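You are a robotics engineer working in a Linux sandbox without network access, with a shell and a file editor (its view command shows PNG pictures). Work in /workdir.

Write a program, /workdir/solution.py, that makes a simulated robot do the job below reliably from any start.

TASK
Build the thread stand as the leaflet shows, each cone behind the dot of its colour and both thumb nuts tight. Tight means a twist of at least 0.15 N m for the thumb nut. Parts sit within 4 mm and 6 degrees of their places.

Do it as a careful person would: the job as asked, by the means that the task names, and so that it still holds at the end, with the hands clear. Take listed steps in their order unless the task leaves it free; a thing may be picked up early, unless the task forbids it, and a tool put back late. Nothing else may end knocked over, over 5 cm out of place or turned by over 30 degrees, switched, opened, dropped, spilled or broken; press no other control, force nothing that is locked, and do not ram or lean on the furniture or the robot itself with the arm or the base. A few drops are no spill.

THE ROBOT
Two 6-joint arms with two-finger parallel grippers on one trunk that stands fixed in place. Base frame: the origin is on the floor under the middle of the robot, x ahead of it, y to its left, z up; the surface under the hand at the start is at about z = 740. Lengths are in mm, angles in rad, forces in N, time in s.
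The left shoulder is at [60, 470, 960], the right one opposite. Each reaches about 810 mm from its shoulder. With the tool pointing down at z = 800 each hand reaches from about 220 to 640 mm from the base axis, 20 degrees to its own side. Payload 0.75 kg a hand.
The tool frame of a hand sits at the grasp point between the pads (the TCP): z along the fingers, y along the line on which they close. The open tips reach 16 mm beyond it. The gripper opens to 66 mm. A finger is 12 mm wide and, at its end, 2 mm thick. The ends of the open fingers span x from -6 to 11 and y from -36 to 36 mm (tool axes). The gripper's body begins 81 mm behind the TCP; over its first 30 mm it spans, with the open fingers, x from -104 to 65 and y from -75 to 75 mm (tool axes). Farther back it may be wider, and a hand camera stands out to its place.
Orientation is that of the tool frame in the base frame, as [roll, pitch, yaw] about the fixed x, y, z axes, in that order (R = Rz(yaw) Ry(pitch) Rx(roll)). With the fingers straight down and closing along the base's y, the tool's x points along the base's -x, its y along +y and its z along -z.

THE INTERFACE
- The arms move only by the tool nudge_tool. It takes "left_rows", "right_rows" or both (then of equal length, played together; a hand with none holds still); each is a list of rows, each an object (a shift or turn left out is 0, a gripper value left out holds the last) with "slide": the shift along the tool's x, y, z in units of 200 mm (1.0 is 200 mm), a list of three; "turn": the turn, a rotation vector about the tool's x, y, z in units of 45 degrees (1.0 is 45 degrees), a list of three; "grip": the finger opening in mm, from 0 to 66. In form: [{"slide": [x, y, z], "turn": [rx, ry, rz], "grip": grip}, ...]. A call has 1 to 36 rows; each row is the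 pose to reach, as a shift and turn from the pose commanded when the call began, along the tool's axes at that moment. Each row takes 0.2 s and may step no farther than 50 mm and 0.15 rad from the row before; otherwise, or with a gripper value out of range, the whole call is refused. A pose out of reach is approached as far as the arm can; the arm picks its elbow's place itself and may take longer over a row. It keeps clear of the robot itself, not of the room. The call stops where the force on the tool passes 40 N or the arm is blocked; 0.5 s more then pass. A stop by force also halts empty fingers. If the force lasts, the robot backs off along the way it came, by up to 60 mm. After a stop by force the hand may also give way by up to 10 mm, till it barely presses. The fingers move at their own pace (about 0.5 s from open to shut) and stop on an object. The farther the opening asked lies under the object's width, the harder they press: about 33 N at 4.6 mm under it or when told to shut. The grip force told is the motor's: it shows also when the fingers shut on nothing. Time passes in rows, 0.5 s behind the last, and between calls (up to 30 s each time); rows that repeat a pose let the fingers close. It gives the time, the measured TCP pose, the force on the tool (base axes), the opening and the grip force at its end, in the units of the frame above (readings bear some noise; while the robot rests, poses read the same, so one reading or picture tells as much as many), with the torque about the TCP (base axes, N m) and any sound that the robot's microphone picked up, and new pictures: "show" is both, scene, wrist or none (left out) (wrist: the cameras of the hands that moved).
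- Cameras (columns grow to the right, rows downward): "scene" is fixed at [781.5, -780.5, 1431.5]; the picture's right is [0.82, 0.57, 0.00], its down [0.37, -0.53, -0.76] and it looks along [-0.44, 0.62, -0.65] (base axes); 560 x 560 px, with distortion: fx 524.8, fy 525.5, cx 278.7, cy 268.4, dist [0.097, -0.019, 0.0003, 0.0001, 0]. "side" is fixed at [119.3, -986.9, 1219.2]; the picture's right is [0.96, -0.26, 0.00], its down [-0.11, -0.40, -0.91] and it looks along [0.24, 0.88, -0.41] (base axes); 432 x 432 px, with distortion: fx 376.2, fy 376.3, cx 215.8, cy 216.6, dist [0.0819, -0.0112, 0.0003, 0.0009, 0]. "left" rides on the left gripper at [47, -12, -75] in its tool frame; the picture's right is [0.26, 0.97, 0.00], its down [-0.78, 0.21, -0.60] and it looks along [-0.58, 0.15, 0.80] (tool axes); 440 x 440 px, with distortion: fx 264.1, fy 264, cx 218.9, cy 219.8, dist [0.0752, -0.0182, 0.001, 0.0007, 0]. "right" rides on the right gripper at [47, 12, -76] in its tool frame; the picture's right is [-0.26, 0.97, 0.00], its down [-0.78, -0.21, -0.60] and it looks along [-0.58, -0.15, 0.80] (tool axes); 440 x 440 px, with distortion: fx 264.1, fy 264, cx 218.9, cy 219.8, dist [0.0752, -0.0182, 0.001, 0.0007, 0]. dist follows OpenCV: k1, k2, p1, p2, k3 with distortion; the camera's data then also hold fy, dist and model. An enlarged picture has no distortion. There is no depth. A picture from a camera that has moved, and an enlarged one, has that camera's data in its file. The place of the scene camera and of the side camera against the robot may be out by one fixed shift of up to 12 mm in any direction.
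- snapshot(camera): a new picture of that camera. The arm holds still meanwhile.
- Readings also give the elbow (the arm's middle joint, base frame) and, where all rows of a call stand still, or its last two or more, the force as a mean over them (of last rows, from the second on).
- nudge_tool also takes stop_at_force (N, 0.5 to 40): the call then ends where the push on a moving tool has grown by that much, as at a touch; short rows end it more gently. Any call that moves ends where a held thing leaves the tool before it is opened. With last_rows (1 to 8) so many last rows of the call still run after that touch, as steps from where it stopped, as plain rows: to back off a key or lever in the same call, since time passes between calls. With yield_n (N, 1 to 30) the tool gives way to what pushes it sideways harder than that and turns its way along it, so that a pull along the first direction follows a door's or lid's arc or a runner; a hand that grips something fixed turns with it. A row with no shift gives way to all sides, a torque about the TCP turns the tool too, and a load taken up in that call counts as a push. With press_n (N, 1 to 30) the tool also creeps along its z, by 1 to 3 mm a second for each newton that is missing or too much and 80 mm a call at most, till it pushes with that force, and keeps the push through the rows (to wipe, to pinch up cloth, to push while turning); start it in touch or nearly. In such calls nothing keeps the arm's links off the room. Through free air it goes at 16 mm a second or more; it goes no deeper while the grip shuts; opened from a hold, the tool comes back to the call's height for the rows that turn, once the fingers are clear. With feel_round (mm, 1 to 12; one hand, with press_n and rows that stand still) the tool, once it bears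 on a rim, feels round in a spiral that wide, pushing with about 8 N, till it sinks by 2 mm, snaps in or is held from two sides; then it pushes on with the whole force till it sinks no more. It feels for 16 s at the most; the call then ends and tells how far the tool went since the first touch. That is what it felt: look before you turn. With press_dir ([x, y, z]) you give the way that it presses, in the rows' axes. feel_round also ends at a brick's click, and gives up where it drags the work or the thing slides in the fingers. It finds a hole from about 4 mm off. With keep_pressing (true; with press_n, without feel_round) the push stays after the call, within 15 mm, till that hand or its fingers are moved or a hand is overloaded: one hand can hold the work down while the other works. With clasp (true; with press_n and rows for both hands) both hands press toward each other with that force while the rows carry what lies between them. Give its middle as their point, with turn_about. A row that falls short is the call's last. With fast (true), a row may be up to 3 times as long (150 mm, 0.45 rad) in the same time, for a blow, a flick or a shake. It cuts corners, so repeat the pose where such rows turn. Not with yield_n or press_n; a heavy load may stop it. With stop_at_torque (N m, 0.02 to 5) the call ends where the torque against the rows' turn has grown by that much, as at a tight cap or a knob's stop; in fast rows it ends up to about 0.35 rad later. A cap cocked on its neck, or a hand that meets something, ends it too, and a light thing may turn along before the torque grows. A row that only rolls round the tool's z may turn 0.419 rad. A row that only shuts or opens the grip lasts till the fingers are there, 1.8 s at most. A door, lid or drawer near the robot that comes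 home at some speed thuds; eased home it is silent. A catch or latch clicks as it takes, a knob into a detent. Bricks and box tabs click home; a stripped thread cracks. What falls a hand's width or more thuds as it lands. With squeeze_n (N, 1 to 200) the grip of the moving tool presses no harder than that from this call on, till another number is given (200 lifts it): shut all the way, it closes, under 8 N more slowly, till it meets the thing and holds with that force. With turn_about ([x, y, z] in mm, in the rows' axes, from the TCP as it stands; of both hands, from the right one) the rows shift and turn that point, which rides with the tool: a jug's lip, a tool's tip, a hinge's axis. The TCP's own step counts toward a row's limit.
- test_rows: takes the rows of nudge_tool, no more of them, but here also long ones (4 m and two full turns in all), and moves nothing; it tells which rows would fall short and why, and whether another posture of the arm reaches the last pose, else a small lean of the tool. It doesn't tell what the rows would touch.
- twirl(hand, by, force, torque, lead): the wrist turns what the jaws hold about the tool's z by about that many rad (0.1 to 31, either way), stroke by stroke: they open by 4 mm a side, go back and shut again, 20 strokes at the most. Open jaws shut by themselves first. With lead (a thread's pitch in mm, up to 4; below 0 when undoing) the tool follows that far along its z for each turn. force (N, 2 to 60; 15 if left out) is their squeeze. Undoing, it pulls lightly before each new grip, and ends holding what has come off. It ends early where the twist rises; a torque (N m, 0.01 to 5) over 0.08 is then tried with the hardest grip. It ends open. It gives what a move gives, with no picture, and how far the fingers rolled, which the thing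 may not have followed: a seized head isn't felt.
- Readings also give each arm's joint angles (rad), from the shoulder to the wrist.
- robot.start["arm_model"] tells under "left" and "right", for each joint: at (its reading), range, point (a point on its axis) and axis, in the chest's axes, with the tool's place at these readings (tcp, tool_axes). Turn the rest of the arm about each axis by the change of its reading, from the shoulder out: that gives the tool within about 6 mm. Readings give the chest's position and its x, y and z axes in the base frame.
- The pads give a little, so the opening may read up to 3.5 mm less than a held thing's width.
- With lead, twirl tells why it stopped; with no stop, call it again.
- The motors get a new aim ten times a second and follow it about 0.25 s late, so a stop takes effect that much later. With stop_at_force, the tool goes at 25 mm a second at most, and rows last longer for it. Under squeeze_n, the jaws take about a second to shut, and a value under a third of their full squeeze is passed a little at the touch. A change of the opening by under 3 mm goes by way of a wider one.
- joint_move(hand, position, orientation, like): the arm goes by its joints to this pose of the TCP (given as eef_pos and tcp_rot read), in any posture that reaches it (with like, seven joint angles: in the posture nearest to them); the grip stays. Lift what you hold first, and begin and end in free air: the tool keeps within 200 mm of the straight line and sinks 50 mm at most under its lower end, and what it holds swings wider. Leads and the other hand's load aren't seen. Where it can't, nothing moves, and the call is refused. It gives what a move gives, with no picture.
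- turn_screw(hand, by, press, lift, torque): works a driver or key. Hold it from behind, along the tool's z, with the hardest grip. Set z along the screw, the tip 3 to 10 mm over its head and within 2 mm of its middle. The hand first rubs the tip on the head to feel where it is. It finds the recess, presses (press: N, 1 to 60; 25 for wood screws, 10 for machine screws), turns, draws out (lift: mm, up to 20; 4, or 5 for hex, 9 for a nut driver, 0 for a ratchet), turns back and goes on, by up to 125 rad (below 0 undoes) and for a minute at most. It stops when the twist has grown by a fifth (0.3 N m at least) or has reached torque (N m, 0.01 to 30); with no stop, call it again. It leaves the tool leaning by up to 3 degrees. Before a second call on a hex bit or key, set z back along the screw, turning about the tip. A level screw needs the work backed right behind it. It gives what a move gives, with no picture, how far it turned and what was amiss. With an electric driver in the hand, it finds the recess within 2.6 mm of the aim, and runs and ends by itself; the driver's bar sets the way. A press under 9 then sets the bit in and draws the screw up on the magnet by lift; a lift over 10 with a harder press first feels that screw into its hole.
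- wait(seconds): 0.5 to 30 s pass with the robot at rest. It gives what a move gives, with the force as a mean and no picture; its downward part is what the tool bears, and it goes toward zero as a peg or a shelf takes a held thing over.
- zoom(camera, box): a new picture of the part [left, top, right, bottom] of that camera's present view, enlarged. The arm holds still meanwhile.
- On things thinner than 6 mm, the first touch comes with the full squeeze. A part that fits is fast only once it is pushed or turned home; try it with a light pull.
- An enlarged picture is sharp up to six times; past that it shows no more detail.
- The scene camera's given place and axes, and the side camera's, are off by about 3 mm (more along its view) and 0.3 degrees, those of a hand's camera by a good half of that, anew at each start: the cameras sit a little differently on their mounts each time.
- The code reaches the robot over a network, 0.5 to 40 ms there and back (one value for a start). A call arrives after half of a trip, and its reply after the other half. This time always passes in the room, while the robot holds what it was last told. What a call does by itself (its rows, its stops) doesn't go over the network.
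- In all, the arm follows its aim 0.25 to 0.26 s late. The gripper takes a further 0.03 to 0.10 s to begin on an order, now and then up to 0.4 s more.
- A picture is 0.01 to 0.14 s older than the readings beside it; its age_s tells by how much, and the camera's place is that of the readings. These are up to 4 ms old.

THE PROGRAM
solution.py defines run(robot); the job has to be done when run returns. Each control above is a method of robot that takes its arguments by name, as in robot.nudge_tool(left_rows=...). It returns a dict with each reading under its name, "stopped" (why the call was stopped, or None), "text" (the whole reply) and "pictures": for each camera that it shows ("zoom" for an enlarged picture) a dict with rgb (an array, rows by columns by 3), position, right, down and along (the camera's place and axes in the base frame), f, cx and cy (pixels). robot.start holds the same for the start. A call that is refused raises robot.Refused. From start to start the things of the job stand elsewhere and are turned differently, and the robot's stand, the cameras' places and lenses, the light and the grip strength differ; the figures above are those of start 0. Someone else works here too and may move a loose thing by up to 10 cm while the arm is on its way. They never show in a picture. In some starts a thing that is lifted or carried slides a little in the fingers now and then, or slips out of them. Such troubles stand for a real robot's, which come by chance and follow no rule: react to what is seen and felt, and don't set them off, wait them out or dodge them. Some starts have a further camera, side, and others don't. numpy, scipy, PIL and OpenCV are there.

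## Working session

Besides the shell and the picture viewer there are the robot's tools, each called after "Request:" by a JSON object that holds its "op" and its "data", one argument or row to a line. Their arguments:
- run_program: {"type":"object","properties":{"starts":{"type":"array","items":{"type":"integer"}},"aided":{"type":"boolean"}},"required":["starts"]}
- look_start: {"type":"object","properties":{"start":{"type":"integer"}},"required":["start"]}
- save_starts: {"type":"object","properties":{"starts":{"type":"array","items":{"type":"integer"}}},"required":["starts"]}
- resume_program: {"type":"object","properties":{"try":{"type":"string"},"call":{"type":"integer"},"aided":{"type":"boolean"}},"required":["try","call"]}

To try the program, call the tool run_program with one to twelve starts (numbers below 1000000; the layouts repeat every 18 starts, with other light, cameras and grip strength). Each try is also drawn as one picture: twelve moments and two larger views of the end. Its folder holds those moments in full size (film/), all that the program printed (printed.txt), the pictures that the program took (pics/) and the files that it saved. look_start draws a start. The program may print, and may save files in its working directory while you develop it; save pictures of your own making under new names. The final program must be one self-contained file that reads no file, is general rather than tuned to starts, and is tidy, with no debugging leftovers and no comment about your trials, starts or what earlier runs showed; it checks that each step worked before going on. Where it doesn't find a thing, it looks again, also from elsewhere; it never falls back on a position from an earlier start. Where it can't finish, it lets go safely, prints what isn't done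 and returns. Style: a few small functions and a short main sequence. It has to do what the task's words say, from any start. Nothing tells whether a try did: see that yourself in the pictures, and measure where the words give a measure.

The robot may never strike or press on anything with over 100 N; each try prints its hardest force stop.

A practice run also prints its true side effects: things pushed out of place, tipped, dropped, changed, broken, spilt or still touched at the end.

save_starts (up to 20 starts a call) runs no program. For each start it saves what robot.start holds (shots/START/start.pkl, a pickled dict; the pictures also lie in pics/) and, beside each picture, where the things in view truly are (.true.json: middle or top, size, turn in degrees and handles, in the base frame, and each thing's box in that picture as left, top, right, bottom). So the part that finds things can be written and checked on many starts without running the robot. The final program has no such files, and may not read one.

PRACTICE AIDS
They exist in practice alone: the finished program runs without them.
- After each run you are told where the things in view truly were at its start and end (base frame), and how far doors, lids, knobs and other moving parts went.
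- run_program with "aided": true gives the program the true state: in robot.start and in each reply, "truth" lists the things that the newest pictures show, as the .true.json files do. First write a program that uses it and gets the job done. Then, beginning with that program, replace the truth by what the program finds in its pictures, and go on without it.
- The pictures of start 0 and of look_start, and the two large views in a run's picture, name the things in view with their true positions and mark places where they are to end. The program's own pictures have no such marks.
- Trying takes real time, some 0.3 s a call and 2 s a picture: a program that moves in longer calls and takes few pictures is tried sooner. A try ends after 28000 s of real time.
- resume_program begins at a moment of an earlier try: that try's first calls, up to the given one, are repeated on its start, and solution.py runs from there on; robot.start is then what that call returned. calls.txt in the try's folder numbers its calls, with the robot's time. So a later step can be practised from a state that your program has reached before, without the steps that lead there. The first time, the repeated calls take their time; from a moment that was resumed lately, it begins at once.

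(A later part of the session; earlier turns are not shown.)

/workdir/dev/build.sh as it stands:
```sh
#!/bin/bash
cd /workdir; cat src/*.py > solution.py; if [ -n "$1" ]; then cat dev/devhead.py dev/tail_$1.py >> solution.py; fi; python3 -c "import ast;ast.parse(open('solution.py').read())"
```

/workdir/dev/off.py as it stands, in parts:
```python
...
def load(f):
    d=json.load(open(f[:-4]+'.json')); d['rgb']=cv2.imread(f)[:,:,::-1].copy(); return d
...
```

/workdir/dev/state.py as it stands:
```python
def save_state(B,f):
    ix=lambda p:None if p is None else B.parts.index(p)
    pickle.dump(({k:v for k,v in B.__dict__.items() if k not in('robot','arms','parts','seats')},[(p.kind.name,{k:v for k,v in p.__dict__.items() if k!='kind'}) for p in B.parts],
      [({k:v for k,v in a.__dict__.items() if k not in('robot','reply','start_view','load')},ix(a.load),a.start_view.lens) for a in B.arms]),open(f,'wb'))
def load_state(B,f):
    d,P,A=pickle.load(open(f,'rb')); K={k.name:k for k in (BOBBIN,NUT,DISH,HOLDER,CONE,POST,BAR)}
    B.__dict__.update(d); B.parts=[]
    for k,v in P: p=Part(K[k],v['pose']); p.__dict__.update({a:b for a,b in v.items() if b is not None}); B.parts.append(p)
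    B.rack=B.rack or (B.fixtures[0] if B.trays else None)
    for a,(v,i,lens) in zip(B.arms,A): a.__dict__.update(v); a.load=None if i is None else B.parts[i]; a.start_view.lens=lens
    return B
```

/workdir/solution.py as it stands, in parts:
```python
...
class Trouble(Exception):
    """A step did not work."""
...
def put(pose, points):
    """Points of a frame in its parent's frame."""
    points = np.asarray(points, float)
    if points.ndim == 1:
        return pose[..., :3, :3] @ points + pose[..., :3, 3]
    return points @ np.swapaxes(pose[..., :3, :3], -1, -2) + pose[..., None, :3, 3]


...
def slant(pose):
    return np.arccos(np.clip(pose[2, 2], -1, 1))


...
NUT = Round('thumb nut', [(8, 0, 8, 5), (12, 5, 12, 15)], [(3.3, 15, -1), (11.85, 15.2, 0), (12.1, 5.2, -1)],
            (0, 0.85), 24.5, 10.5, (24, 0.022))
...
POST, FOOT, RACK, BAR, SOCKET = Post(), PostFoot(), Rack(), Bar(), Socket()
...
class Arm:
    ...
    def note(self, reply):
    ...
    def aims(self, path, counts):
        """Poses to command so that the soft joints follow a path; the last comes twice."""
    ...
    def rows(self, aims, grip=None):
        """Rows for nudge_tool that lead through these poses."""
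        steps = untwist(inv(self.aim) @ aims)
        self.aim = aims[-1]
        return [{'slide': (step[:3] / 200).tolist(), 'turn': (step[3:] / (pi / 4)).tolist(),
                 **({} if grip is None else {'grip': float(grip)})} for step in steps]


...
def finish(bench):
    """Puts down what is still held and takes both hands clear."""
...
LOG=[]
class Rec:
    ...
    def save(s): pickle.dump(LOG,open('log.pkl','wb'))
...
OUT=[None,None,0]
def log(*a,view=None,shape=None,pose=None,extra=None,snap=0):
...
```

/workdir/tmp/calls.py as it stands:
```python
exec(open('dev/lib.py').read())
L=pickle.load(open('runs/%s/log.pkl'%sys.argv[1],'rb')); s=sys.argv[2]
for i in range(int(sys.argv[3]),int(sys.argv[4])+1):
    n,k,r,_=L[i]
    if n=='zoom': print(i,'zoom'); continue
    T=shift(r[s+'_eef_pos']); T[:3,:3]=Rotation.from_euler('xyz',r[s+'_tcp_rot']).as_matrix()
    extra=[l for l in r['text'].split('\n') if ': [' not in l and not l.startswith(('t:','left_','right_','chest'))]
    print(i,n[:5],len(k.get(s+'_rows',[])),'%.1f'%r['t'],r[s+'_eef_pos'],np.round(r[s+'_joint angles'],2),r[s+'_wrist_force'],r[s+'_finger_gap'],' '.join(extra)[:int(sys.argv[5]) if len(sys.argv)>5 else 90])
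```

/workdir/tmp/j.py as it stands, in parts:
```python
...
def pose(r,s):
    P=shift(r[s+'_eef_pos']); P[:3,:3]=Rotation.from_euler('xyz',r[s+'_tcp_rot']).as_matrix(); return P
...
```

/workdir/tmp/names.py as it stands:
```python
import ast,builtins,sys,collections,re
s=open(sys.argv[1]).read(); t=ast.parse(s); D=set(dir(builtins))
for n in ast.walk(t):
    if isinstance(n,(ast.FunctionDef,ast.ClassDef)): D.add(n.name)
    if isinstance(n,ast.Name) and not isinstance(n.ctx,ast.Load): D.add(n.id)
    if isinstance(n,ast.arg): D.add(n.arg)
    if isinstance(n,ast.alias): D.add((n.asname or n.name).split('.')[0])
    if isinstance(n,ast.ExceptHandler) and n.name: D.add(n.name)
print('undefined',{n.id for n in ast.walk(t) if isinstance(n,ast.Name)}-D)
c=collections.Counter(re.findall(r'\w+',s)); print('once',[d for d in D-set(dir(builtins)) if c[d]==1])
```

```bash
cd /workdir && export OPENBLAS_NUM_THREADS=1 && ls runs/*/survey[1-9].pkl; cat dev/replay.py; python3 tmp/calls.py 029_start98 left 486 496 | cut -c1-200;  python3 tmp/calls.py 029_start104 left 378 388 | cut -c1-200; python3 -c "
import json
print(json.dumps(json.load(open('shots/0/pics/000_scene.true.json'))['things'][:2]))"
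```

```text
runs/026_start51/survey1.pkl
# usage: replay.py run call[,call..] -> runs/RUN/state<call>.pkl (bench state just before the call after it)
import os,sys,glob,pickle,tempfile
os.environ['OPENBLAS_NUM_THREADS']='1'
R='/workdir/runs/'+sys.argv[1]; CALLS=sorted(map(int,sys.argv[2].split(',')))
from functools import partial
exec(compile(open(R+'/solution.py').read(),R+'/solution.py','exec'))
exec(open('/workdir/dev/state.py').read())
os.chdir(tempfile.mkdtemp())
OLD=pickle.load(open(R+'/log.pkl','rb')); PICS=sorted(glob.glob(R+'/pics/*_zoom.png'),key=lambda f:int(os.path.basename(f).split('_')[0]))
rgb=lambda f:cv2.imread(f)[:,:,::-1].copy()
BB=[]; init=Bench.__init__
def init2(s,r): init(s,r); BB.append(s)
Bench.__init__=init2
class Replay:
    class Refused(Exception): pass
    def __init__(s):
        s.start=OLD[0][2]; s.i=0
        for k,v in s.start['pictures'].items(): v['rgb']=rgb(f'{R}/pics/000_{k}.png')
    def __getattr__(s,name):
        def f(**kw):
            if kw.get('camera')=='scene' and kw.get('box')==[130,70,530,470]: return {'pictures':{'zoom':{'rgb':rgb(PICS.pop(0))}}}
            if s.i in CALLS:
                save_state(BB[0],f'{R}/state{s.i}.pkl')
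                if s.i==CALLS[-1]: os._exit(0)
            s.i+=1; n,k,r,_=OLD[s.i]; assert n==name,(s.i,n,name)
            if name=='zoom': r['pictures']['zoom']['rgb']=rgb(PICS.pop(0))
            return r
        return f
run(Replay()); print('ran to the end',open('out.txt').read()[-200:])
486 zoom
487 nudge 3 472.2 [485.7, 418.0, 836.9] [0.09 0.8  0.   1.18 0.07 1.7  0.13] [17.7, -1.6, -4.0] 57.8 
488 nudge 2 473.1 [484.3, 417.0, 835.9] [0.09 0.79 0.   1.2  0.06 1.69 0.13] [18.0, -2.1, -3.6] 57.8 
489 nudge 1 474.0 [484.3, 417.1, 836.1] [0.1  0.79 0.   1.2  0.06 1.69 0.14] [11.7, -0.9, 0.3] 47.3 
490 zoom
491 nudge 5 475.7 [484.9, 417.2, 881.7] [0.1  0.72 0.   1.16 0.06 1.79 0.14] [0.1, -0.3, -7.8] 47.3 
492 zoom
493 nudge 17 477.7 [518.9, 333.4, 964.3] [0.25 0.71 0.   0.84 0.1  1.91 0.77] [16.8, -2.4, 0.7] 0.0 stopped in row 7 (left hand): the held thing left the tool; the commanded pose is now the 
494 joint 0 478.4 [517.2, 331.3, 963.9] [0.26 0.71 0.   0.84 0.1  1.91 0.77] [16.3, -5.0, 1.4] 0.0 
495 joint 0 479.2 [517.9, 333.0, 964.2] [0.25 0.71 0.   0.84 0.1  1.91 0.77] [-5.1, 1.2, -3.0] 0.0 
496 nudge 0 480.1 [518.0, 333.2, 964.3] [0.25 0.71 0.   0.84 0.1  1.91 0.77] [-5.4, 0.6, -2.4] 0.0 
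378 nudge 2 353.7 [256.3, 296.2, 778.9] [ 0.62  0.16  0.    2.53  0.4   0.34 -1.18] [-1.8, 1.0, -7.3] 50.0 
379 nudge 2 354.7 [256.8, 295.2, 779.4] [ 0.62  0.16  0.    2.53  0.42  0.35 -1.22] [-3.0, 0.6, -6.4] 50.0 
380 nudge 1 355.6 [257.0, 295.3, 779.5] [ 0.62  0.16  0.    2.53  0.42  0.35 -1.21] [1.2, -1.1, -0.6] 39.9 
381 zoom
382 nudge 5 357.2 [255.7, 294.1, 824.0] [ 0.62 -0.01  0.    2.51  0.28  0.54 -1.05] [-1.5, -0.5, -9.2] 39.9 
383 zoom
384 nudge 12 359.3 [373.8, 136.6, 913.3] [ 0.76  0.32  0.    1.64  0.15  1.04 -0.55] [9.8, -9.3, 0.1] 0.0 heard: thud stopped in row 8 (left hand): the held thing left the tool; the commanded pose
385 joint 0 360.0 [373.4, 137.1, 912.9] [ 0.76  0.32  0.    1.65  0.15  1.03 -0.55] [9.5, -9.8, -1.9] 0.0 
386 joint 0 360.8 [373.2, 137.0, 912.6] [ 0.76  0.32  0.    1.65  0.15  1.03 -0.55] [0.1, -0.8, -1.4] 0.0 
387 nudge 0 361.5 [373.2, 136.9, 912.7] [ 0.76  0.32  0.    1.65  0.15  1.03 -0.55] [1.1, -0.1, -0.8] 0.0 
388 nudge 0 362.2 [373.2, 136.9, 912.8] [ 0.76  0.32  0.    1.65  0.15  1.03 -0.55] [0.3, -0.6, -1.4] 0.0 
[{"name": "thread stand base", "centre": [381.0, 11.0, 790.0], "size": [354.0, 110.0, 101.0], "yaw": -102.0, "tilt": 0, "foot_top_z": [740.0, 841.0], "box": [265, 190, 412, 300]}, {"name": "cone dish", "centre": [489.0, -505.0, 749.0], "size": [69.0, 69.0, 18.0], "yaw": 79.0, "tilt": 0, "foot_top_z": [740.0, 758.0], "box": [198, 439, 248, 489]}]
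```

```bash
cd /workdir && cat > dev/tail_d.py <<'E'
main=run
# practice build only: the program's own fingers let go of parts on the way, to exercise the recovery
RNG=[None]; PLAN={}; COUNT={}; ARMED=[None]; sd=send; gr=grasp; ps=persist; la=look_around; TRUE={}
def grasp(bench,part,grips):
    handed=any(a.load for a in bench.arms); gr(bench,part,grips); k=part.kind.name; ARMED[0]=None
    if handed or getattr(part,'fell',0): return
    COUNT[k]=COUNT.get(k,0)+1
    if COUNT[k] in PLAN.get(k,()): part.fell=1; ARMED[0]=[list(grips)[RNG[0].integers(len(grips))],int(RNG[0].integers(2,13))]
def send(aims,grip=None,**o):
    if ARMED[0] and ARMED[0][0] in aims and ARMED[0][0].load:
        arm,n=ARMED[0]; m=len(aims[arm])
        if grip is not None: ARMED[0]=None
        elif n<m:
            ARMED[0]=None; rows={a.side+'_rows':a.rows(aims[a][:n+3]) for a in aims}
            for r in rows[arm.side+'_rows'][n:]: r['grip']=min(66.,arm.gap+12)
            rep=arm.robot.nudge_tool(**rows,**o)
            for a in aims: a.note(rep)
            sd({arm:arm.aim[None]},0); log('DROP',arm.load.kind.name,n,arm.load.pose[:3,3],arm.gap,snap=1); raise Trouble('dropped')
        else: ARMED[0][1]-=m
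    sd(aims,grip,**o)
def look_around(bench):
    n=len(LOG); la(bench); T={}
    for e in LOG[n:]:
        for t in e[2].get('truth') or []: T[(t['name'],*t['centre'])]=t
    for t in T.values():
        d=min([norm(put(p.pose,[0,0,p.kind.height/2])-t['centre']) for p in bench.parts if p.kind.name in t['name'].replace('cone ','')]+[999])
        if (t['tilt']>3 or d>14) and 'base' not in t['name']: log('TRUE',t['name'],t['centre'],t['tilt'],d)
    for p in bench.parts:
        if slant(p.pose)>.1: log('TRUE mine',p.kind.name,put(p.pose,[0,0,p.kind.height/2]),np.degrees(slant(p.pose)))
ATTEMPTS=4
def persist(bench,step,*d):
    try: ps(bench,step,*d)
    except (Trouble,bench.robot.Refused) as e:
        log('FAIL skip',e)
        if d and d[0].kind in (POST,BAR,NUT): raise
        finish(bench)
def run(robot):
    rb=OUT[1]=Rec(robot); w=RNG[0]=np.random.default_rng(int(abs(robot.start['left_eef_pos'][0]*1000+robot.start['right_eef_pos'][1]*10)))
    PLAN.update({'cone':list(w.choice([1,2,3,4],2,replace=False)),w.choice(['holder','holder','dish']):[w.integers(1,5)],w.choice(['post','guide bar']):[1]})
    if 'post' in PLAN: PLAN['post']=[w.integers(1,3)]; PLAN['guide bar']=[1]
    PLAN['thumb nut']=[1]
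    if w.random()<.3: PLAN['bobbin']=[1]
    try: main(rb); log('END',snap=1)
    except Exception as e: log('CRASH',repr(e),traceback.extract_tb(e.__traceback__)[-1].lineno,snap=1); print('CRASH',repr(e))
    finally: rb.save()
E
dev/build.sh d && python3 tmp/names.py solution.py; rm -rf tmp/src030 && cp -r src tmp/src030
```

```text
undefined set()
once ['__getattr__', '__post_init__', 'WHICH']
```

Request:
{"op": "run_program", "data": {
  "starts": [108,109,110,112,114,115,116,117,118,121,122,124],
  "aided": true
}}

```text
start 108: the program ran to its end; ended at 1466 s after 1848 calls; force stops 1, the hardest at 40 N; side effects: none; picture: runs/030_start108/film.png
truly, at the start (base frame, mm): thread stand base middle [381.0, 11.0, 790.0], turned -102.0 degrees; cone dish middle [489.0, -505.0, 749.0], turned 79.0 degrees; cone holder middle [248.0, 303.0, 766.0], turned -91.0 degrees; yellow overlock cone middle [490.0, 394.0, 802.0], turned -112.0 degrees; cone dish middle [252.0, -263.0, 755.0], turned -90.0 degrees; cone holder middle [250.0, 413.0, 766.0], turned -91.0 degrees; green overlock cone middle [487.0, 298.0, 802.0], turned -91.0 degrees; cone dish middle [353.0, -284.0, 755.0], turned 41.0 degrees; cone holder middle [316.0, 272.0, 766.0], turned 66.0 degrees; red overlock cone middle [402.0, 410.0, 802.0], turned -91.0 degrees; cone dish middle [595.0, -387.0, 749.0], turned -104.0 degrees; cone holder middle [321.0, 377.0, 766.0], turned 168.0 degrees; blue overlock cone middle [399.0, 300.0, 802.0], turned -91.0 degrees; thread guide bar middle [215.0, 14.0, 764.0], turned -92.0 degrees; square post middle [478.0, -268.0, 856.0], turned -90.0 degrees; square post middle [478.0, -368.0, 856.0], turned -90.0 degrees
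truly, at the end (base frame, mm): thread stand base middle [381.0, 11.0, 790.0], turned -102.0 degrees; cone dish middle [369.0, -98.0, 765.0], turned 124.0 degrees; cone holder middle [370.0, -99.0, 794.0], turned 37.0 degrees; yellow overlock cone middle [415.0, 116.0, 815.0], turned 2.0 degrees; cone dish middle [400.0, 45.0, 765.0], turned 124.0 degrees; cone holder middle [399.0, 45.0, 794.0], turned -154.0 degrees; green overlock cone middle [512.0, 80.0, 774.0], turned -112.0 degrees; cone dish middle [415.0, 116.0, 765.0], turned 92.0 degrees; cone holder middle [398.0, 208.0, 760.0], turned 84.0 degrees; red overlock cone middle [384.0, -27.0, 815.0], turned -133.0 degrees; cone dish middle [385.0, -27.0, 765.0], turned -67.0 degrees; cone holder middle [385.0, -27.0, 794.0], turned 84.0 degrees; blue overlock cone middle [370.0, -100.0, 815.0], turned 89.0 degrees; thread guide bar middle [215.0, 14.0, 764.0], turned -92.0 degrees; square post middle [498.0, -184.0, 856.0], turned -58.0 degrees; square post middle [551.0, -269.0, 856.0], turned -58.0 degrees
Stopped: the post cannot be passed from hand to hand. Not done: post, post, guide bar, thumb nut, thumb nut.

start 109: the program ran to its end; ended at 1743 s after 1951 calls; force stops 1, the hardest at 40 N; side effects: none; picture: runs/030_start109/film.png
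truly, at the start (base frame, mm): thread stand base middle [450.0, 66.0, 790.0], turned -103.0 degrees; cone dish middle [394.0, -446.0, 749.0], turned -61.0 degrees; cone holder middle [308.0, 316.0, 766.0], turned -101.0 degrees; yellow overlock cone middle [532.0, 462.0, 802.0], turned -19.0 degrees; cone dish middle [302.0, -213.0, 755.0], turned -90.0 degrees; cone holder middle [317.0, 424.0, 766.0], turned 102.0 degrees; green overlock cone middle [528.0, 333.0, 802.0], turned -90.0 degrees; cone dish middle [399.0, -323.0, 755.0], turned -90.0 degrees; cone holder middle [647.0, 412.0, 760.0], turned 136.0 degrees; red overlock cone middle [440.0, 443.0, 802.0], turned -90.0 degrees; cone dish middle [737.0, -328.0, 749.0], turned -102.0 degrees; cone holder middle [642.0, 333.0, 760.0], turned -110.0 degrees; blue overlock cone middle [440.0, 333.0, 802.0], turned -90.0 degrees; thread guide bar middle [257.0, 64.0, 764.0], turned -93.0 degrees; square post middle [528.0, -218.0, 856.0], turned -90.0 degrees; square post middle [528.0, -318.0, 856.0], turned -90.0 degrees
truly, at the end (base frame, mm): thread stand base middle [450.0, 66.0, 790.0], turned -103.0 degrees; cone dish middle [437.0, -44.0, 765.0], turned -18.0 degrees; cone holder middle [437.0, -44.0, 794.0], turned 85.0 degrees; yellow overlock cone middle [485.0, 168.0, 815.0], turned -49.0 degrees; cone dish middle [486.0, 170.0, 765.0], turned -45.0 degrees; cone holder middle [470.0, 98.0, 794.0], turned 71.0 degrees; green overlock cone middle [470.0, 97.0, 815.0], turned 43.0 degrees; cone dish middle [469.0, 98.0, 765.0], turned -41.0 degrees; cone holder middle [486.0, 170.0, 794.0], turned 105.0 degrees; red overlock cone middle [455.0, 27.0, 815.0], turned -117.0 degrees; cone dish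 middle [453.0, 27.0, 765.0], turned -34.0 degrees; cone holder middle [454.0, 28.0, 794.0], turned -154.0 degrees; blue overlock cone middle [439.0, -45.0, 815.0], turned -125.0 degrees; thread guide bar middle [462.0, 63.0, 960.0], turned -103.0 degrees; square post middle [497.0, 219.0, 866.0], turned -16.0 degrees; square post middle [426.0, -93.0, 866.0], turned -15.0 degrees
The thread stand is built.

start 110: the program ran to its end; ended at 1230 s after 1558 calls; force stops 0; side effects: none; picture: runs/030_start110/film.png
truly, at the start (base frame, mm): thread stand base middle [452.0, 58.0, 790.0], turned -96.0 degrees; cone dish middle [308.0, -458.0, 749.0], turned 45.0 degrees; cone holder middle [288.0, 333.0, 766.0], turned -90.0 degrees; yellow overlock cone middle [528.0, 443.0, 802.0], turned -90.0 degrees; cone dish middle [640.0, -380.0, 749.0], turned -147.0 degrees; cone holder middle [444.0, 548.0, 760.0], turned 133.0 degrees; green overlock cone middle [528.0, 333.0, 802.0], turned -90.0 degrees; cone dish middle [425.0, -317.0, 755.0], turned 111.0 degrees; cone holder middle [638.0, 348.0, 760.0], turned -1.0 degrees; red overlock cone middle [440.0, 443.0, 802.0], turned -90.0 degrees; cone dish middle [323.0, -241.0, 755.0], turned 87.0 degrees; cone holder middle [360.0, 443.0, 766.0], turned -90.0 degrees; blue overlock cone middle [440.0, 333.0, 802.0], turned -90.0 degrees; thread guide bar middle [278.0, 52.0, 764.0], turned -94.0 degrees; square post middle [528.0, -218.0, 856.0], turned -90.0 degrees; square post middle [528.0, -318.0, 856.0], turned -90.0 degrees
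truly, at the end (base frame, mm): thread stand base middle [452.0, 58.0, 790.0], turned -96.0 degrees; cone dish middle [450.0, -53.0, 765.0], turned 88.0 degrees; cone holder middle [450.0, -52.0, 794.0], turned -61.0 degrees; yellow overlock cone middle [477.0, 164.0, 815.0], turned -121.0 degrees; cone dish middle [458.0, 21.0, 765.0], turned -142.0 degrees; cone holder middle [475.0, 165.0, 794.0], turned 91.0 degrees; green overlock cone middle [573.0, 199.0, 791.0], turned 1.0 degrees; cone dish middle [467.0, 93.0, 765.0], turned 163.0 degrees; cone holder middle [458.0, 21.0, 794.0], turned 1.0 degrees; red overlock cone middle [459.0, 21.0, 815.0], turned -140.0 degrees; cone dish middle [475.0, 165.0, 765.0], turned 95.0 degrees; cone holder middle [467.0, 93.0, 794.0], turned -104.0 degrees; blue overlock cone middle [451.0, -53.0, 815.0], turned 76.0 degrees; thread guide bar middle [278.0, 52.0, 764.0], turned -94.0 degrees; square post middle [481.0, 216.0, 866.0], turned -4.0 degrees; square post middle [414.0, -299.0, 765.0], turned -99.0 degrees
Stopped: the post cannot be passed from hand to hand. Not done: post, guide bar, thumb nut, thumb nut.

start 112: the program ran to its end; ended at 984 s after 1225 calls; force stops 0; side effects: none; picture: runs/030_start112/film.png
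truly, at the start (base frame, mm): thread stand base middle [438.0, 75.0, 790.0], turned -90.0 degrees; cone dish middle [302.0, -323.0, 755.0], turned -90.0 degrees; cone holder middle [498.0, 592.0, 760.0], turned 162.0 degrees; yellow overlock cone middle [528.0, 443.0, 802.0], turned -90.0 degrees; cone dish middle [302.0, -213.0, 755.0], turned -90.0 degrees; cone holder middle [394.0, 535.0, 760.0], turned 91.0 degrees; green overlock cone middle [528.0, 333.0, 802.0], turned -90.0 degrees; cone dish middle [399.0, -323.0, 755.0], turned -90.0 degrees; cone holder middle [311.0, 304.0, 766.0], turned -45.0 degrees; red overlock cone middle [440.0, 443.0, 802.0], turned -90.0 degrees; cone dish middle [624.0, -320.0, 749.0], turned -51.0 degrees; cone holder middle [652.0, 398.0, 760.0], turned -144.0 degrees; blue overlock cone middle [437.0, 304.0, 802.0], turned 167.0 degrees; thread guide bar middle [298.0, 64.0, 764.0], turned -96.0 degrees; square post middle [528.0, -218.0, 856.0], turned -90.0 degrees; square post middle [528.0, -318.0, 856.0], turned -90.0 degrees
truly, at the end (base frame, mm): thread stand base middle [438.0, 75.0, 790.0], turned -90.0 degrees; cone dish middle [449.0, 38.0, 765.0], turned 138.0 degrees; cone holder middle [450.0, 184.0, 794.0], turned 158.0 degrees; yellow overlock cone middle [450.0, 183.0, 815.0], turned -115.0 degrees; cone dish middle [450.0, 184.0, 765.0], turned -163.0 degrees; cone holder middle [450.0, 111.0, 794.0], turned -5.0 degrees; green overlock cone middle [450.0, 111.0, 815.0], turned -116.0 degrees; cone dish middle [449.0, 111.0, 765.0], turned -177.0 degrees; cone holder middle [450.0, -35.0, 794.0], turned 101.0 degrees; red overlock cone middle [449.0, 37.0, 815.0], turned -133.0 degrees; cone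 dish middle [449.0, -36.0, 765.0], turned -78.0 degrees; cone holder middle [449.0, 38.0, 794.0], turned 171.0 degrees; blue overlock cone middle [451.0, -36.0, 815.0], turned 140.0 degrees; thread guide bar middle [298.0, 64.0, 764.0], turned -96.0 degrees; square post middle [449.0, 235.0, 866.0], turned 0.0 degrees; square post middle [536.0, -70.0, 751.0], turned -179.0 degrees
Stopped: the post cannot be passed from hand to hand. Not done: post, guide bar, thumb nut, thumb nut.

start 114: the program ran to its end; ended at 2426 s after 2817 calls; force stops 6, the hardest at 44 N; side effects: overlock red is still touched; picture: runs/030_start114/film.png
truly, at the start (base frame, mm): thread stand base middle [459.0, 60.0, 790.0], turned -90.0 degrees; cone dish middle [302.0, -323.0, 755.0], turned -90.0 degrees; cone holder middle [289.0, 341.0, 766.0], turned -87.0 degrees; yellow overlock cone middle [524.0, 463.0, 802.0], turned -87.0 degrees; cone dish middle [302.0, -213.0, 755.0], turned -90.0 degrees; cone holder middle [376.0, 549.0, 760.0], turned -149.0 degrees; green overlock cone middle [529.0, 353.0, 802.0], turned -87.0 degrees; cone dish middle [450.0, -305.0, 755.0], turned -121.0 degrees; cone holder middle [316.0, 414.0, 766.0], turned -81.0 degrees; red overlock cone middle [441.0, 433.0, 802.0], turned -164.0 degrees; cone dish middle [399.0, -213.0, 755.0], turned -90.0 degrees; cone holder middle [651.0, 348.0, 760.0], turned -175.0 degrees; blue overlock cone middle [441.0, 349.0, 802.0], turned -87.0 degrees; thread guide bar middle [250.0, 79.0, 764.0], turned -88.0 degrees; square post middle [528.0, -218.0, 856.0], turned -90.0 degrees; square post middle [528.0, -318.0, 856.0], turned -90.0 degrees
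truly, at the end (base frame, mm): thread stand base middle [453.0, 57.0, 790.0], turned -92.0 degrees; cone dish middle [303.0, -323.0, 755.0], turned -90.0 degrees; cone holder middle [459.0, -54.0, 794.0], turned 49.0 degrees; yellow overlock cone middle [468.0, 166.0, 815.0], turned -123.0 degrees; cone dish middle [417.0, 35.0, 768.0], turned 64.0 degrees; cone holder middle [469.0, 166.0, 794.0], turned 140.0 degrees; green overlock cone middle [469.0, 93.0, 812.0], turned -95.0 degrees; cone dish middle [459.0, -54.0, 765.0], turned -11.0 degrees; cone holder middle [466.0, 92.0, 776.0], turned -116.0 degrees; red overlock cone middle [202.0, -58.0, 766.0], turned 72.0 degrees; cone dish middle [469.0, 165.0, 765.0], turned -28.0 degrees; cone holder middle [462.0, 20.0, 785.0], turned -123.0 degrees; blue overlock cone middle [459.0, -55.0, 815.0], turned 29.0 degrees; thread guide bar middle [250.0, 79.0, 764.0], turned -88.0 degrees; square post middle [307.0, 138.0, 746.0], turned -166.0 degrees; square post middle [529.0, -318.0, 856.0], turned -90.0 degrees
Stopped: the post cannot be passed from hand to hand. Not done: post, post, guide bar, thumb nut, thumb nut.

start 115: the program ran to its end; ended at 2062 s after 2342 calls; force stops 0; side effects: none; picture: runs/030_start115/film.png
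truly, at the start (base frame, mm): thread stand base middle [449.0, 119.0, 790.0], turned -91.0 degrees; cone dish middle [302.0, -273.0, 755.0], turned -90.0 degrees; cone holder middle [288.0, 388.0, 766.0], turned -92.0 degrees; yellow overlock cone middle [531.0, 491.0, 802.0], turned -92.0 degrees; cone dish middle [711.0, -213.0, 749.0], turned -8.0 degrees; cone holder middle [291.0, 498.0, 766.0], turned -92.0 degrees; green overlock cone middle [528.0, 381.0, 802.0], turned -92.0 degrees; cone dish middle [346.0, -425.0, 749.0], turned -94.0 degrees; cone holder middle [360.0, 386.0, 766.0], turned -92.0 degrees; red overlock cone middle [443.0, 494.0, 802.0], turned -92.0 degrees; cone dish middle [399.0, -163.0, 755.0], turned -90.0 degrees; cone holder middle [464.0, 578.0, 760.0], turned 43.0 degrees; blue overlock cone middle [440.0, 384.0, 802.0], turned -92.0 degrees; thread guide bar middle [284.0, 98.0, 764.0], turned -89.0 degrees; square post middle [528.0, -168.0, 856.0], turned -90.0 degrees; square post middle [528.0, -268.0, 856.0], turned -90.0 degrees
truly, at the end (base frame, mm): thread stand base middle [431.0, 97.0, 790.0], turned -96.0 degrees; cone dish middle [445.0, 132.0, 765.0], turned -171.0 degrees; cone holder middle [446.0, 133.0, 794.0], turned -102.0 degrees; yellow overlock cone middle [454.0, 207.0, 815.0], turned -132.0 degrees; cone dish middle [453.0, 206.0, 765.0], turned -20.0 degrees; cone holder middle [453.0, 206.0, 794.0], turned -131.0 degrees; green overlock cone middle [447.0, 133.0, 815.0], turned -110.0 degrees; cone dish middle [439.0, 60.0, 765.0], turned -61.0 degrees; cone holder middle [439.0, 59.0, 794.0], turned -133.0 degrees; red overlock cone middle [440.0, 60.0, 815.0], turned -134.0 degrees; cone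 dish middle [512.0, 147.0, 750.0], turned 176.0 degrees; cone holder middle [464.0, 578.0, 760.0], turned 43.0 degrees; blue overlock cone middle [434.0, -13.0, 812.0], turned 13.0 degrees; thread guide bar middle [443.0, 96.0, 960.0], turned -95.0 degrees; square post middle [458.0, 255.0, 866.0], turned -8.0 degrees; square post middle [426.0, -63.0, 866.0], turned -8.0 degrees
The thread stand is built.

start 116: the program ran to its end; ended at 1405 s after 1711 calls; force stops 2, the hardest at 42 N; side effects: none; picture: runs/030_start116/film.png
truly, at the start (base frame, mm): thread stand base middle [470.0, 2.0, 790.0], turned -95.0 degrees; cone dish middle [352.0, -373.0, 755.0], turned -90.0 degrees; cone holder middle [345.0, 283.0, 766.0], turned -89.0 degrees; yellow overlock cone middle [584.0, 396.0, 802.0], turned -89.0 degrees; cone dish middle [454.0, -254.0, 755.0], turned -62.0 degrees; cone holder middle [695.0, 263.0, 760.0], turned -77.0 degrees; green overlock cone middle [585.0, 286.0, 802.0], turned -89.0 degrees; cone dish middle [783.0, -420.0, 749.0], turned 156.0 degrees; cone holder middle [417.0, 283.0, 766.0], turned -89.0 degrees; red overlock cone middle [479.0, 417.0, 802.0], turned 65.0 degrees; cone dish middle [470.0, -357.0, 755.0], turned 109.0 degrees; cone holder middle [394.0, 424.0, 766.0], turned -46.0 degrees; blue overlock cone middle [497.0, 285.0, 802.0], turned -89.0 degrees; thread guide bar middle [324.0, -1.0, 764.0], turned -84.0 degrees; square post middle [578.0, -268.0, 856.0], turned -90.0 degrees; square post middle [578.0, -368.0, 856.0], turned -90.0 degrees
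truly, at the end (base frame, mm): thread stand base middle [470.0, 2.0, 790.0], turned -95.0 degrees; cone dish middle [477.0, -36.0, 765.0], turned -69.0 degrees; cone holder middle [477.0, -36.0, 794.0], turned 90.0 degrees; yellow overlock cone middle [492.0, 110.0, 815.0], turned -105.0 degrees; cone dish middle [491.0, 109.0, 765.0], turned -39.0 degrees; cone holder middle [484.0, 37.0, 794.0], turned -77.0 degrees; green overlock cone middle [484.0, 36.0, 815.0], turned 100.0 degrees; cone dish middle [471.0, -108.0, 765.0], turned 105.0 degrees; cone holder middle [470.0, -108.0, 794.0], turned -118.0 degrees; red overlock cone middle [476.0, -35.0, 815.0], turned 171.0 degrees; cone dish middle [484.0, 37.0, 765.0], turned -138.0 degrees; cone holder middle [492.0, 110.0, 794.0], turned -43.0 degrees; blue overlock cone middle [471.0, -107.0, 815.0], turned 126.0 degrees; thread guide bar middle [552.0, -19.0, 948.0], turned -120.0 degrees; square post middle [566.0, 138.0, 863.0], turned 26.0 degrees; square post middle [468.0, -158.0, 866.0], turned -95.0 degrees
Stopped: stopped in row 3 (left hand): the force on the tool passed its limit at 42 N (the readings are from after the stop); the commanded pose is now the measured one. Not done: thumb nut, thumb nut.

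start 117: the program ran to its end; ended at 1623 s after 2071 calls; force stops 0; side effects: none; picture: runs/030_start117/film.png
truly, at the start (base frame, mm): thread stand base middle [375.0, 3.0, 790.0], turned 99.0 degrees; cone dish middle [316.0, -381.0, 755.0], turned -42.0 degrees; cone holder middle [238.0, 283.0, 766.0], turned -90.0 degrees; yellow overlock cone middle [478.0, 393.0, 802.0], turned -90.0 degrees; cone dish middle [252.0, -263.0, 755.0], turned -90.0 degrees; cone holder middle [316.0, 395.0, 766.0], turned -177.0 degrees; green overlock cone middle [478.0, 283.0, 802.0], turned -90.0 degrees; cone dish middle [609.0, -438.0, 749.0], turned 112.0 degrees; cone holder middle [400.0, 486.0, 760.0], turned -112.0 degrees; red overlock cone middle [390.0, 393.0, 802.0], turned -90.0 degrees; cone dish middle [349.0, -263.0, 755.0], turned -90.0 degrees; cone holder middle [576.0, 364.0, 760.0], turned -175.0 degrees; blue overlock cone middle [390.0, 283.0, 802.0], turned -90.0 degrees; thread guide bar middle [229.0, 20.0, 764.0], turned -87.0 degrees; square post middle [478.0, -268.0, 856.0], turned -90.0 degrees; square post middle [478.0, -368.0, 856.0], turned -90.0 degrees
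truly, at the end (base frame, mm): thread stand base middle [375.0, 3.0, 790.0], turned 99.0 degrees; cone dish middle [370.0, -34.0, 765.0], turned -9.0 degrees; cone holder middle [383.0, -107.0, 794.0], turned 45.0 degrees; yellow overlock cone middle [384.0, -108.0, 815.0], turned 104.0 degrees; cone dish middle [358.0, 37.0, 765.0], turned 53.0 degrees; cone holder middle [370.0, -34.0, 794.0], turned 144.0 degrees; green overlock cone middle [370.0, -33.0, 815.0], turned -126.0 degrees; cone dish middle [383.0, -107.0, 765.0], turned 160.0 degrees; cone holder middle [346.0, 109.0, 794.0], turned 151.0 degrees; red overlock cone middle [359.0, 37.0, 815.0], turned -127.0 degrees; cone dish middle [346.0, 109.0, 765.0], turned 149.0 degrees; cone holder middle [358.0, 37.0, 794.0], turned 150.0 degrees; blue overlock cone middle [344.0, 109.0, 815.0], turned -113.0 degrees; thread guide bar middle [364.0, 0.0, 960.0], turned -81.0 degrees; square post middle [338.0, 159.0, 866.0], turned -81.0 degrees; square post middle [391.0, -156.0, 866.0], turned -81.0 degrees
Stopped: the thumb nut does not lie on the bar. Not done: thumb nut, thumb nut.

start 118: the program ran to its end; ended at 1081 s after 1370 calls; force stops 0; side effects: none; picture: runs/030_start118/film.png
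truly, at the start (base frame, mm): thread stand base middle [459.0, 110.0, 790.0], turned -90.0 degrees; cone dish middle [302.0, -273.0, 755.0], turned -90.0 degrees; cone holder middle [327.0, 356.0, 766.0], turned 142.0 degrees; yellow overlock cone middle [521.0, 486.0, 802.0], turned -89.0 degrees; cone dish middle [424.0, -412.0, 749.0], turned -39.0 degrees; cone holder middle [281.0, 483.0, 766.0], turned -89.0 degrees; green overlock cone middle [530.0, 362.0, 802.0], turned -156.0 degrees; cone dish middle [399.0, -273.0, 755.0], turned -90.0 degrees; cone holder middle [430.0, 602.0, 760.0], turned 145.0 degrees; red overlock cone middle [433.0, 485.0, 802.0], turned -89.0 degrees; cone dish middle [400.0, -139.0, 755.0], turned -74.0 degrees; cone holder middle [360.0, 448.0, 766.0], turned 41.0 degrees; blue overlock cone middle [435.0, 375.0, 802.0], turned -89.0 degrees; thread guide bar middle [278.0, 107.0, 764.0], turned -94.0 degrees; square post middle [528.0, -168.0, 856.0], turned -90.0 degrees; square post middle [528.0, -268.0, 856.0], turned -90.0 degrees
truly, at the end (base frame, mm): thread stand base middle [436.0, 90.0, 790.0], turned -96.0 degrees; cone dish middle [443.0, 52.0, 765.0], turned -127.0 degrees; cone holder middle [434.0, -20.0, 794.0], turned 120.0 degrees; yellow overlock cone middle [460.0, 197.0, 815.0], turned -121.0 degrees; cone dish middle [434.0, -19.0, 765.0], turned 9.0 degrees; cone holder middle [451.0, 125.0, 794.0], turned -133.0 degrees; green overlock cone middle [452.0, 124.0, 815.0], turned -177.0 degrees; cone dish middle [451.0, 125.0, 765.0], turned -99.0 degrees; cone holder middle [460.0, 198.0, 794.0], turned 96.0 degrees; red overlock cone middle [443.0, 54.0, 815.0], turned -141.0 degrees; cone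 dish middle [460.0, 197.0, 765.0], turned -91.0 degrees; cone holder middle [443.0, 53.0, 794.0], turned -1.0 degrees; blue overlock cone middle [435.0, -19.0, 815.0], turned 98.0 degrees; thread guide bar middle [278.0, 107.0, 764.0], turned -94.0 degrees; square post middle [550.0, 38.0, 746.0], turned -5.0 degrees; square post middle [528.0, -268.0, 856.0], turned -90.0 degrees
Stopped: the post cannot be passed from hand to hand. Not done: post, post, guide bar, thumb nut, thumb nut.

start 121: the program ran to its end; ended at 1618 s after 1857 calls; force stops 1, the hardest at 40 N; side effects: none; picture: runs/030_start121/film.png
truly, at the start (base frame, mm): thread stand base middle [388.0, 68.0, 790.0], turned -91.0 degrees; cone dish middle [331.0, -442.0, 749.0], turned -140.0 degrees; cone holder middle [238.0, 333.0, 766.0], turned -90.0 degrees; yellow overlock cone middle [478.0, 443.0, 802.0], turned -90.0 degrees; cone dish middle [252.0, -213.0, 755.0], turned -90.0 degrees; cone holder middle [308.0, 329.0, 766.0], turned -171.0 degrees; green overlock cone middle [486.0, 350.0, 802.0], turned 1.0 degrees; cone dish middle [317.0, -306.0, 755.0], turned -70.0 degrees; cone holder middle [570.0, 450.0, 760.0], turned 105.0 degrees; red overlock cone middle [387.0, 470.0, 802.0], turned 134.0 degrees; cone dish middle [645.0, -197.0, 749.0], turned 118.0 degrees; cone holder middle [318.0, 592.0, 760.0], turned 6.0 degrees; blue overlock cone middle [390.0, 333.0, 802.0], turned -90.0 degrees; thread guide bar middle [282.0, 53.0, 764.0], turned -90.0 degrees; square post middle [478.0, -218.0, 856.0], turned -90.0 degrees; square post middle [478.0, -318.0, 856.0], turned -90.0 degrees
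truly, at the end (base frame, mm): thread stand base middle [388.0, 68.0, 790.0], turned -91.0 degrees; cone dish middle [397.0, -42.0, 765.0], turned -96.0 degrees; cone holder middle [398.0, 31.0, 794.0], turned 172.0 degrees; yellow overlock cone middle [401.0, 178.0, 815.0], turned -128.0 degrees; cone dish middle [401.0, 177.0, 765.0], turned 19.0 degrees; cone holder middle [397.0, -41.0, 794.0], turned 126.0 degrees; green overlock cone middle [398.0, 105.0, 815.0], turned -26.0 degrees; cone dish middle [399.0, 31.0, 765.0], turned -51.0 degrees; cone holder middle [399.0, 105.0, 794.0], turned 66.0 degrees; red overlock cone middle [398.0, 30.0, 815.0], turned 83.0 degrees; cone dish middle [400.0, 104.0, 765.0], turned -116.0 degrees; cone holder middle [401.0, 177.0, 794.0], turned -8.0 degrees; blue overlock cone middle [398.0, -41.0, 815.0], turned 105.0 degrees; thread guide bar middle [399.0, 68.0, 960.0], turned -91.0 degrees; square post middle [401.0, 228.0, 866.0], turned -1.0 degrees; square post middle [396.0, -92.0, 866.0], turned -3.0 degrees
The thread stand is built.

start 122: the program ran to its end; ended at 1225 s after 1560 calls; force stops 0; side effects: none; picture: runs/030_start122/film.png
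truly, at the start (base frame, mm): thread stand base middle [409.0, 10.0, 790.0], turned -90.0 degrees; cone dish middle [252.0, -373.0, 755.0], turned -90.0 degrees; cone holder middle [312.0, 185.0, 760.0], turned 179.0 degrees; yellow overlock cone middle [286.0, 531.0, 802.0], turned -7.0 degrees; cone dish middle [252.0, -263.0, 755.0], turned -90.0 degrees; cone holder middle [256.0, 292.0, 766.0], turned -7.0 degrees; green overlock cone middle [395.0, 517.0, 802.0], turned -7.0 degrees; cone dish middle [357.0, -323.0, 755.0], turned -178.0 degrees; cone holder middle [374.0, 350.0, 766.0], turned -7.0 degrees; red overlock cone middle [259.0, 450.0, 802.0], turned 158.0 degrees; cone dish middle [684.0, -297.0, 749.0], turned 45.0 degrees; cone holder middle [337.0, 499.0, 766.0], turned 12.0 degrees; blue overlock cone middle [384.0, 429.0, 802.0], turned -7.0 degrees; thread guide bar middle [237.0, 29.0, 764.0], turned -89.0 degrees; square post middle [478.0, -268.0, 856.0], turned -90.0 degrees; square post middle [478.0, -368.0, 856.0], turned -90.0 degrees
truly, at the end (base frame, mm): thread stand base middle [409.0, 10.0, 790.0], turned -90.0 degrees; cone dish middle [421.0, -100.0, 765.0], turned -74.0 degrees; cone holder middle [420.0, -99.0, 794.0], turned -8.0 degrees; yellow overlock cone middle [420.0, 118.0, 815.0], turned -34.0 degrees; cone dish middle [421.0, 119.0, 765.0], turned -23.0 degrees; cone holder middle [420.0, -27.0, 794.0], turned 22.0 degrees; green overlock cone middle [420.0, 46.0, 815.0], turned -66.0 degrees; cone dish middle [420.0, 46.0, 765.0], turned 14.0 degrees; cone holder middle [420.0, 46.0, 794.0], turned -97.0 degrees; red overlock cone middle [420.0, -27.0, 815.0], turned -34.0 degrees; cone dish middle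 [421.0, -27.0, 765.0], turned -79.0 degrees; cone holder middle [420.0, 119.0, 794.0], turned -21.0 degrees; blue overlock cone middle [420.0, -98.0, 815.0], turned 140.0 degrees; thread guide bar middle [237.0, 29.0, 764.0], turned -89.0 degrees; square post middle [528.0, -103.0, 746.0], turned 180.0 degrees; square post middle [420.0, 170.0, 866.0], turned -89.0 degrees
Stopped: the post cannot be passed from hand to hand. Not done: post, guide bar, thumb nut, thumb nut.

start 124: the program ran to its end; ended at 1386 s after 1536 calls; force stops 0; side effects: none; picture: runs/030_start124/film.png
truly, at the start (base frame, mm): thread stand base middle [411.0, 8.0, 790.0], turned -93.0 degrees; cone dish middle [398.0, -529.0, 749.0], turned 167.0 degrees; cone holder middle [318.0, 337.0, 766.0], turned 63.0 degrees; yellow overlock cone middle [478.0, 368.0, 802.0], turned 87.0 degrees; cone dish middle [252.0, -263.0, 755.0], turned -90.0 degrees; cone holder middle [263.0, 528.0, 760.0], turned 103.0 degrees; green overlock cone middle [489.0, 271.0, 802.0], turned -89.0 degrees; cone dish middle [349.0, -373.0, 755.0], turned -90.0 degrees; cone holder middle [390.0, 492.0, 760.0], turned 145.0 degrees; red overlock cone middle [400.0, 380.0, 802.0], turned -89.0 degrees; cone dish middle [349.0, -263.0, 755.0], turned -90.0 degrees; cone holder middle [586.0, 392.0, 760.0], turned -172.0 degrees; blue overlock cone middle [401.0, 270.0, 802.0], turned -89.0 degrees; thread guide bar middle [235.0, 10.0, 764.0], turned -84.0 degrees; square post middle [478.0, -268.0, 856.0], turned -90.0 degrees; square post middle [478.0, -368.0, 856.0], turned -90.0 degrees
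truly, at the end (base frame, mm): thread stand base middle [411.0, 8.0, 790.0], turned -93.0 degrees; cone dish middle [417.0, -102.0, 765.0], turned -144.0 degrees; cone holder middle [417.0, -102.0, 794.0], turned -69.0 degrees; yellow overlock cone middle [428.0, 116.0, 815.0], turned 52.0 degrees; cone dish middle [423.0, 44.0, 765.0], turned 117.0 degrees; cone holder middle [428.0, 117.0, 794.0], turned 64.0 degrees; green overlock cone middle [423.0, 44.0, 815.0], turned -94.0 degrees; cone dish middle [419.0, -29.0, 765.0], turned -51.0 degrees; cone holder middle [424.0, 44.0, 794.0], turned 94.0 degrees; red overlock cone middle [421.0, -29.0, 815.0], turned 84.0 degrees; cone dish middle [428.0, 117.0, 765.0], turned -47.0 degrees; cone holder middle [420.0, -28.0, 794.0], turned -176.0 degrees; blue overlock cone middle [417.0, -102.0, 815.0], turned 35.0 degrees; thread guide bar middle [422.0, 8.0, 960.0], turned -93.0 degrees; square post middle [430.0, 167.0, 866.0], turned 84.0 degrees; square post middle [413.0, -152.0, 866.0], turned -6.0 degrees
The thread stand is built.
```

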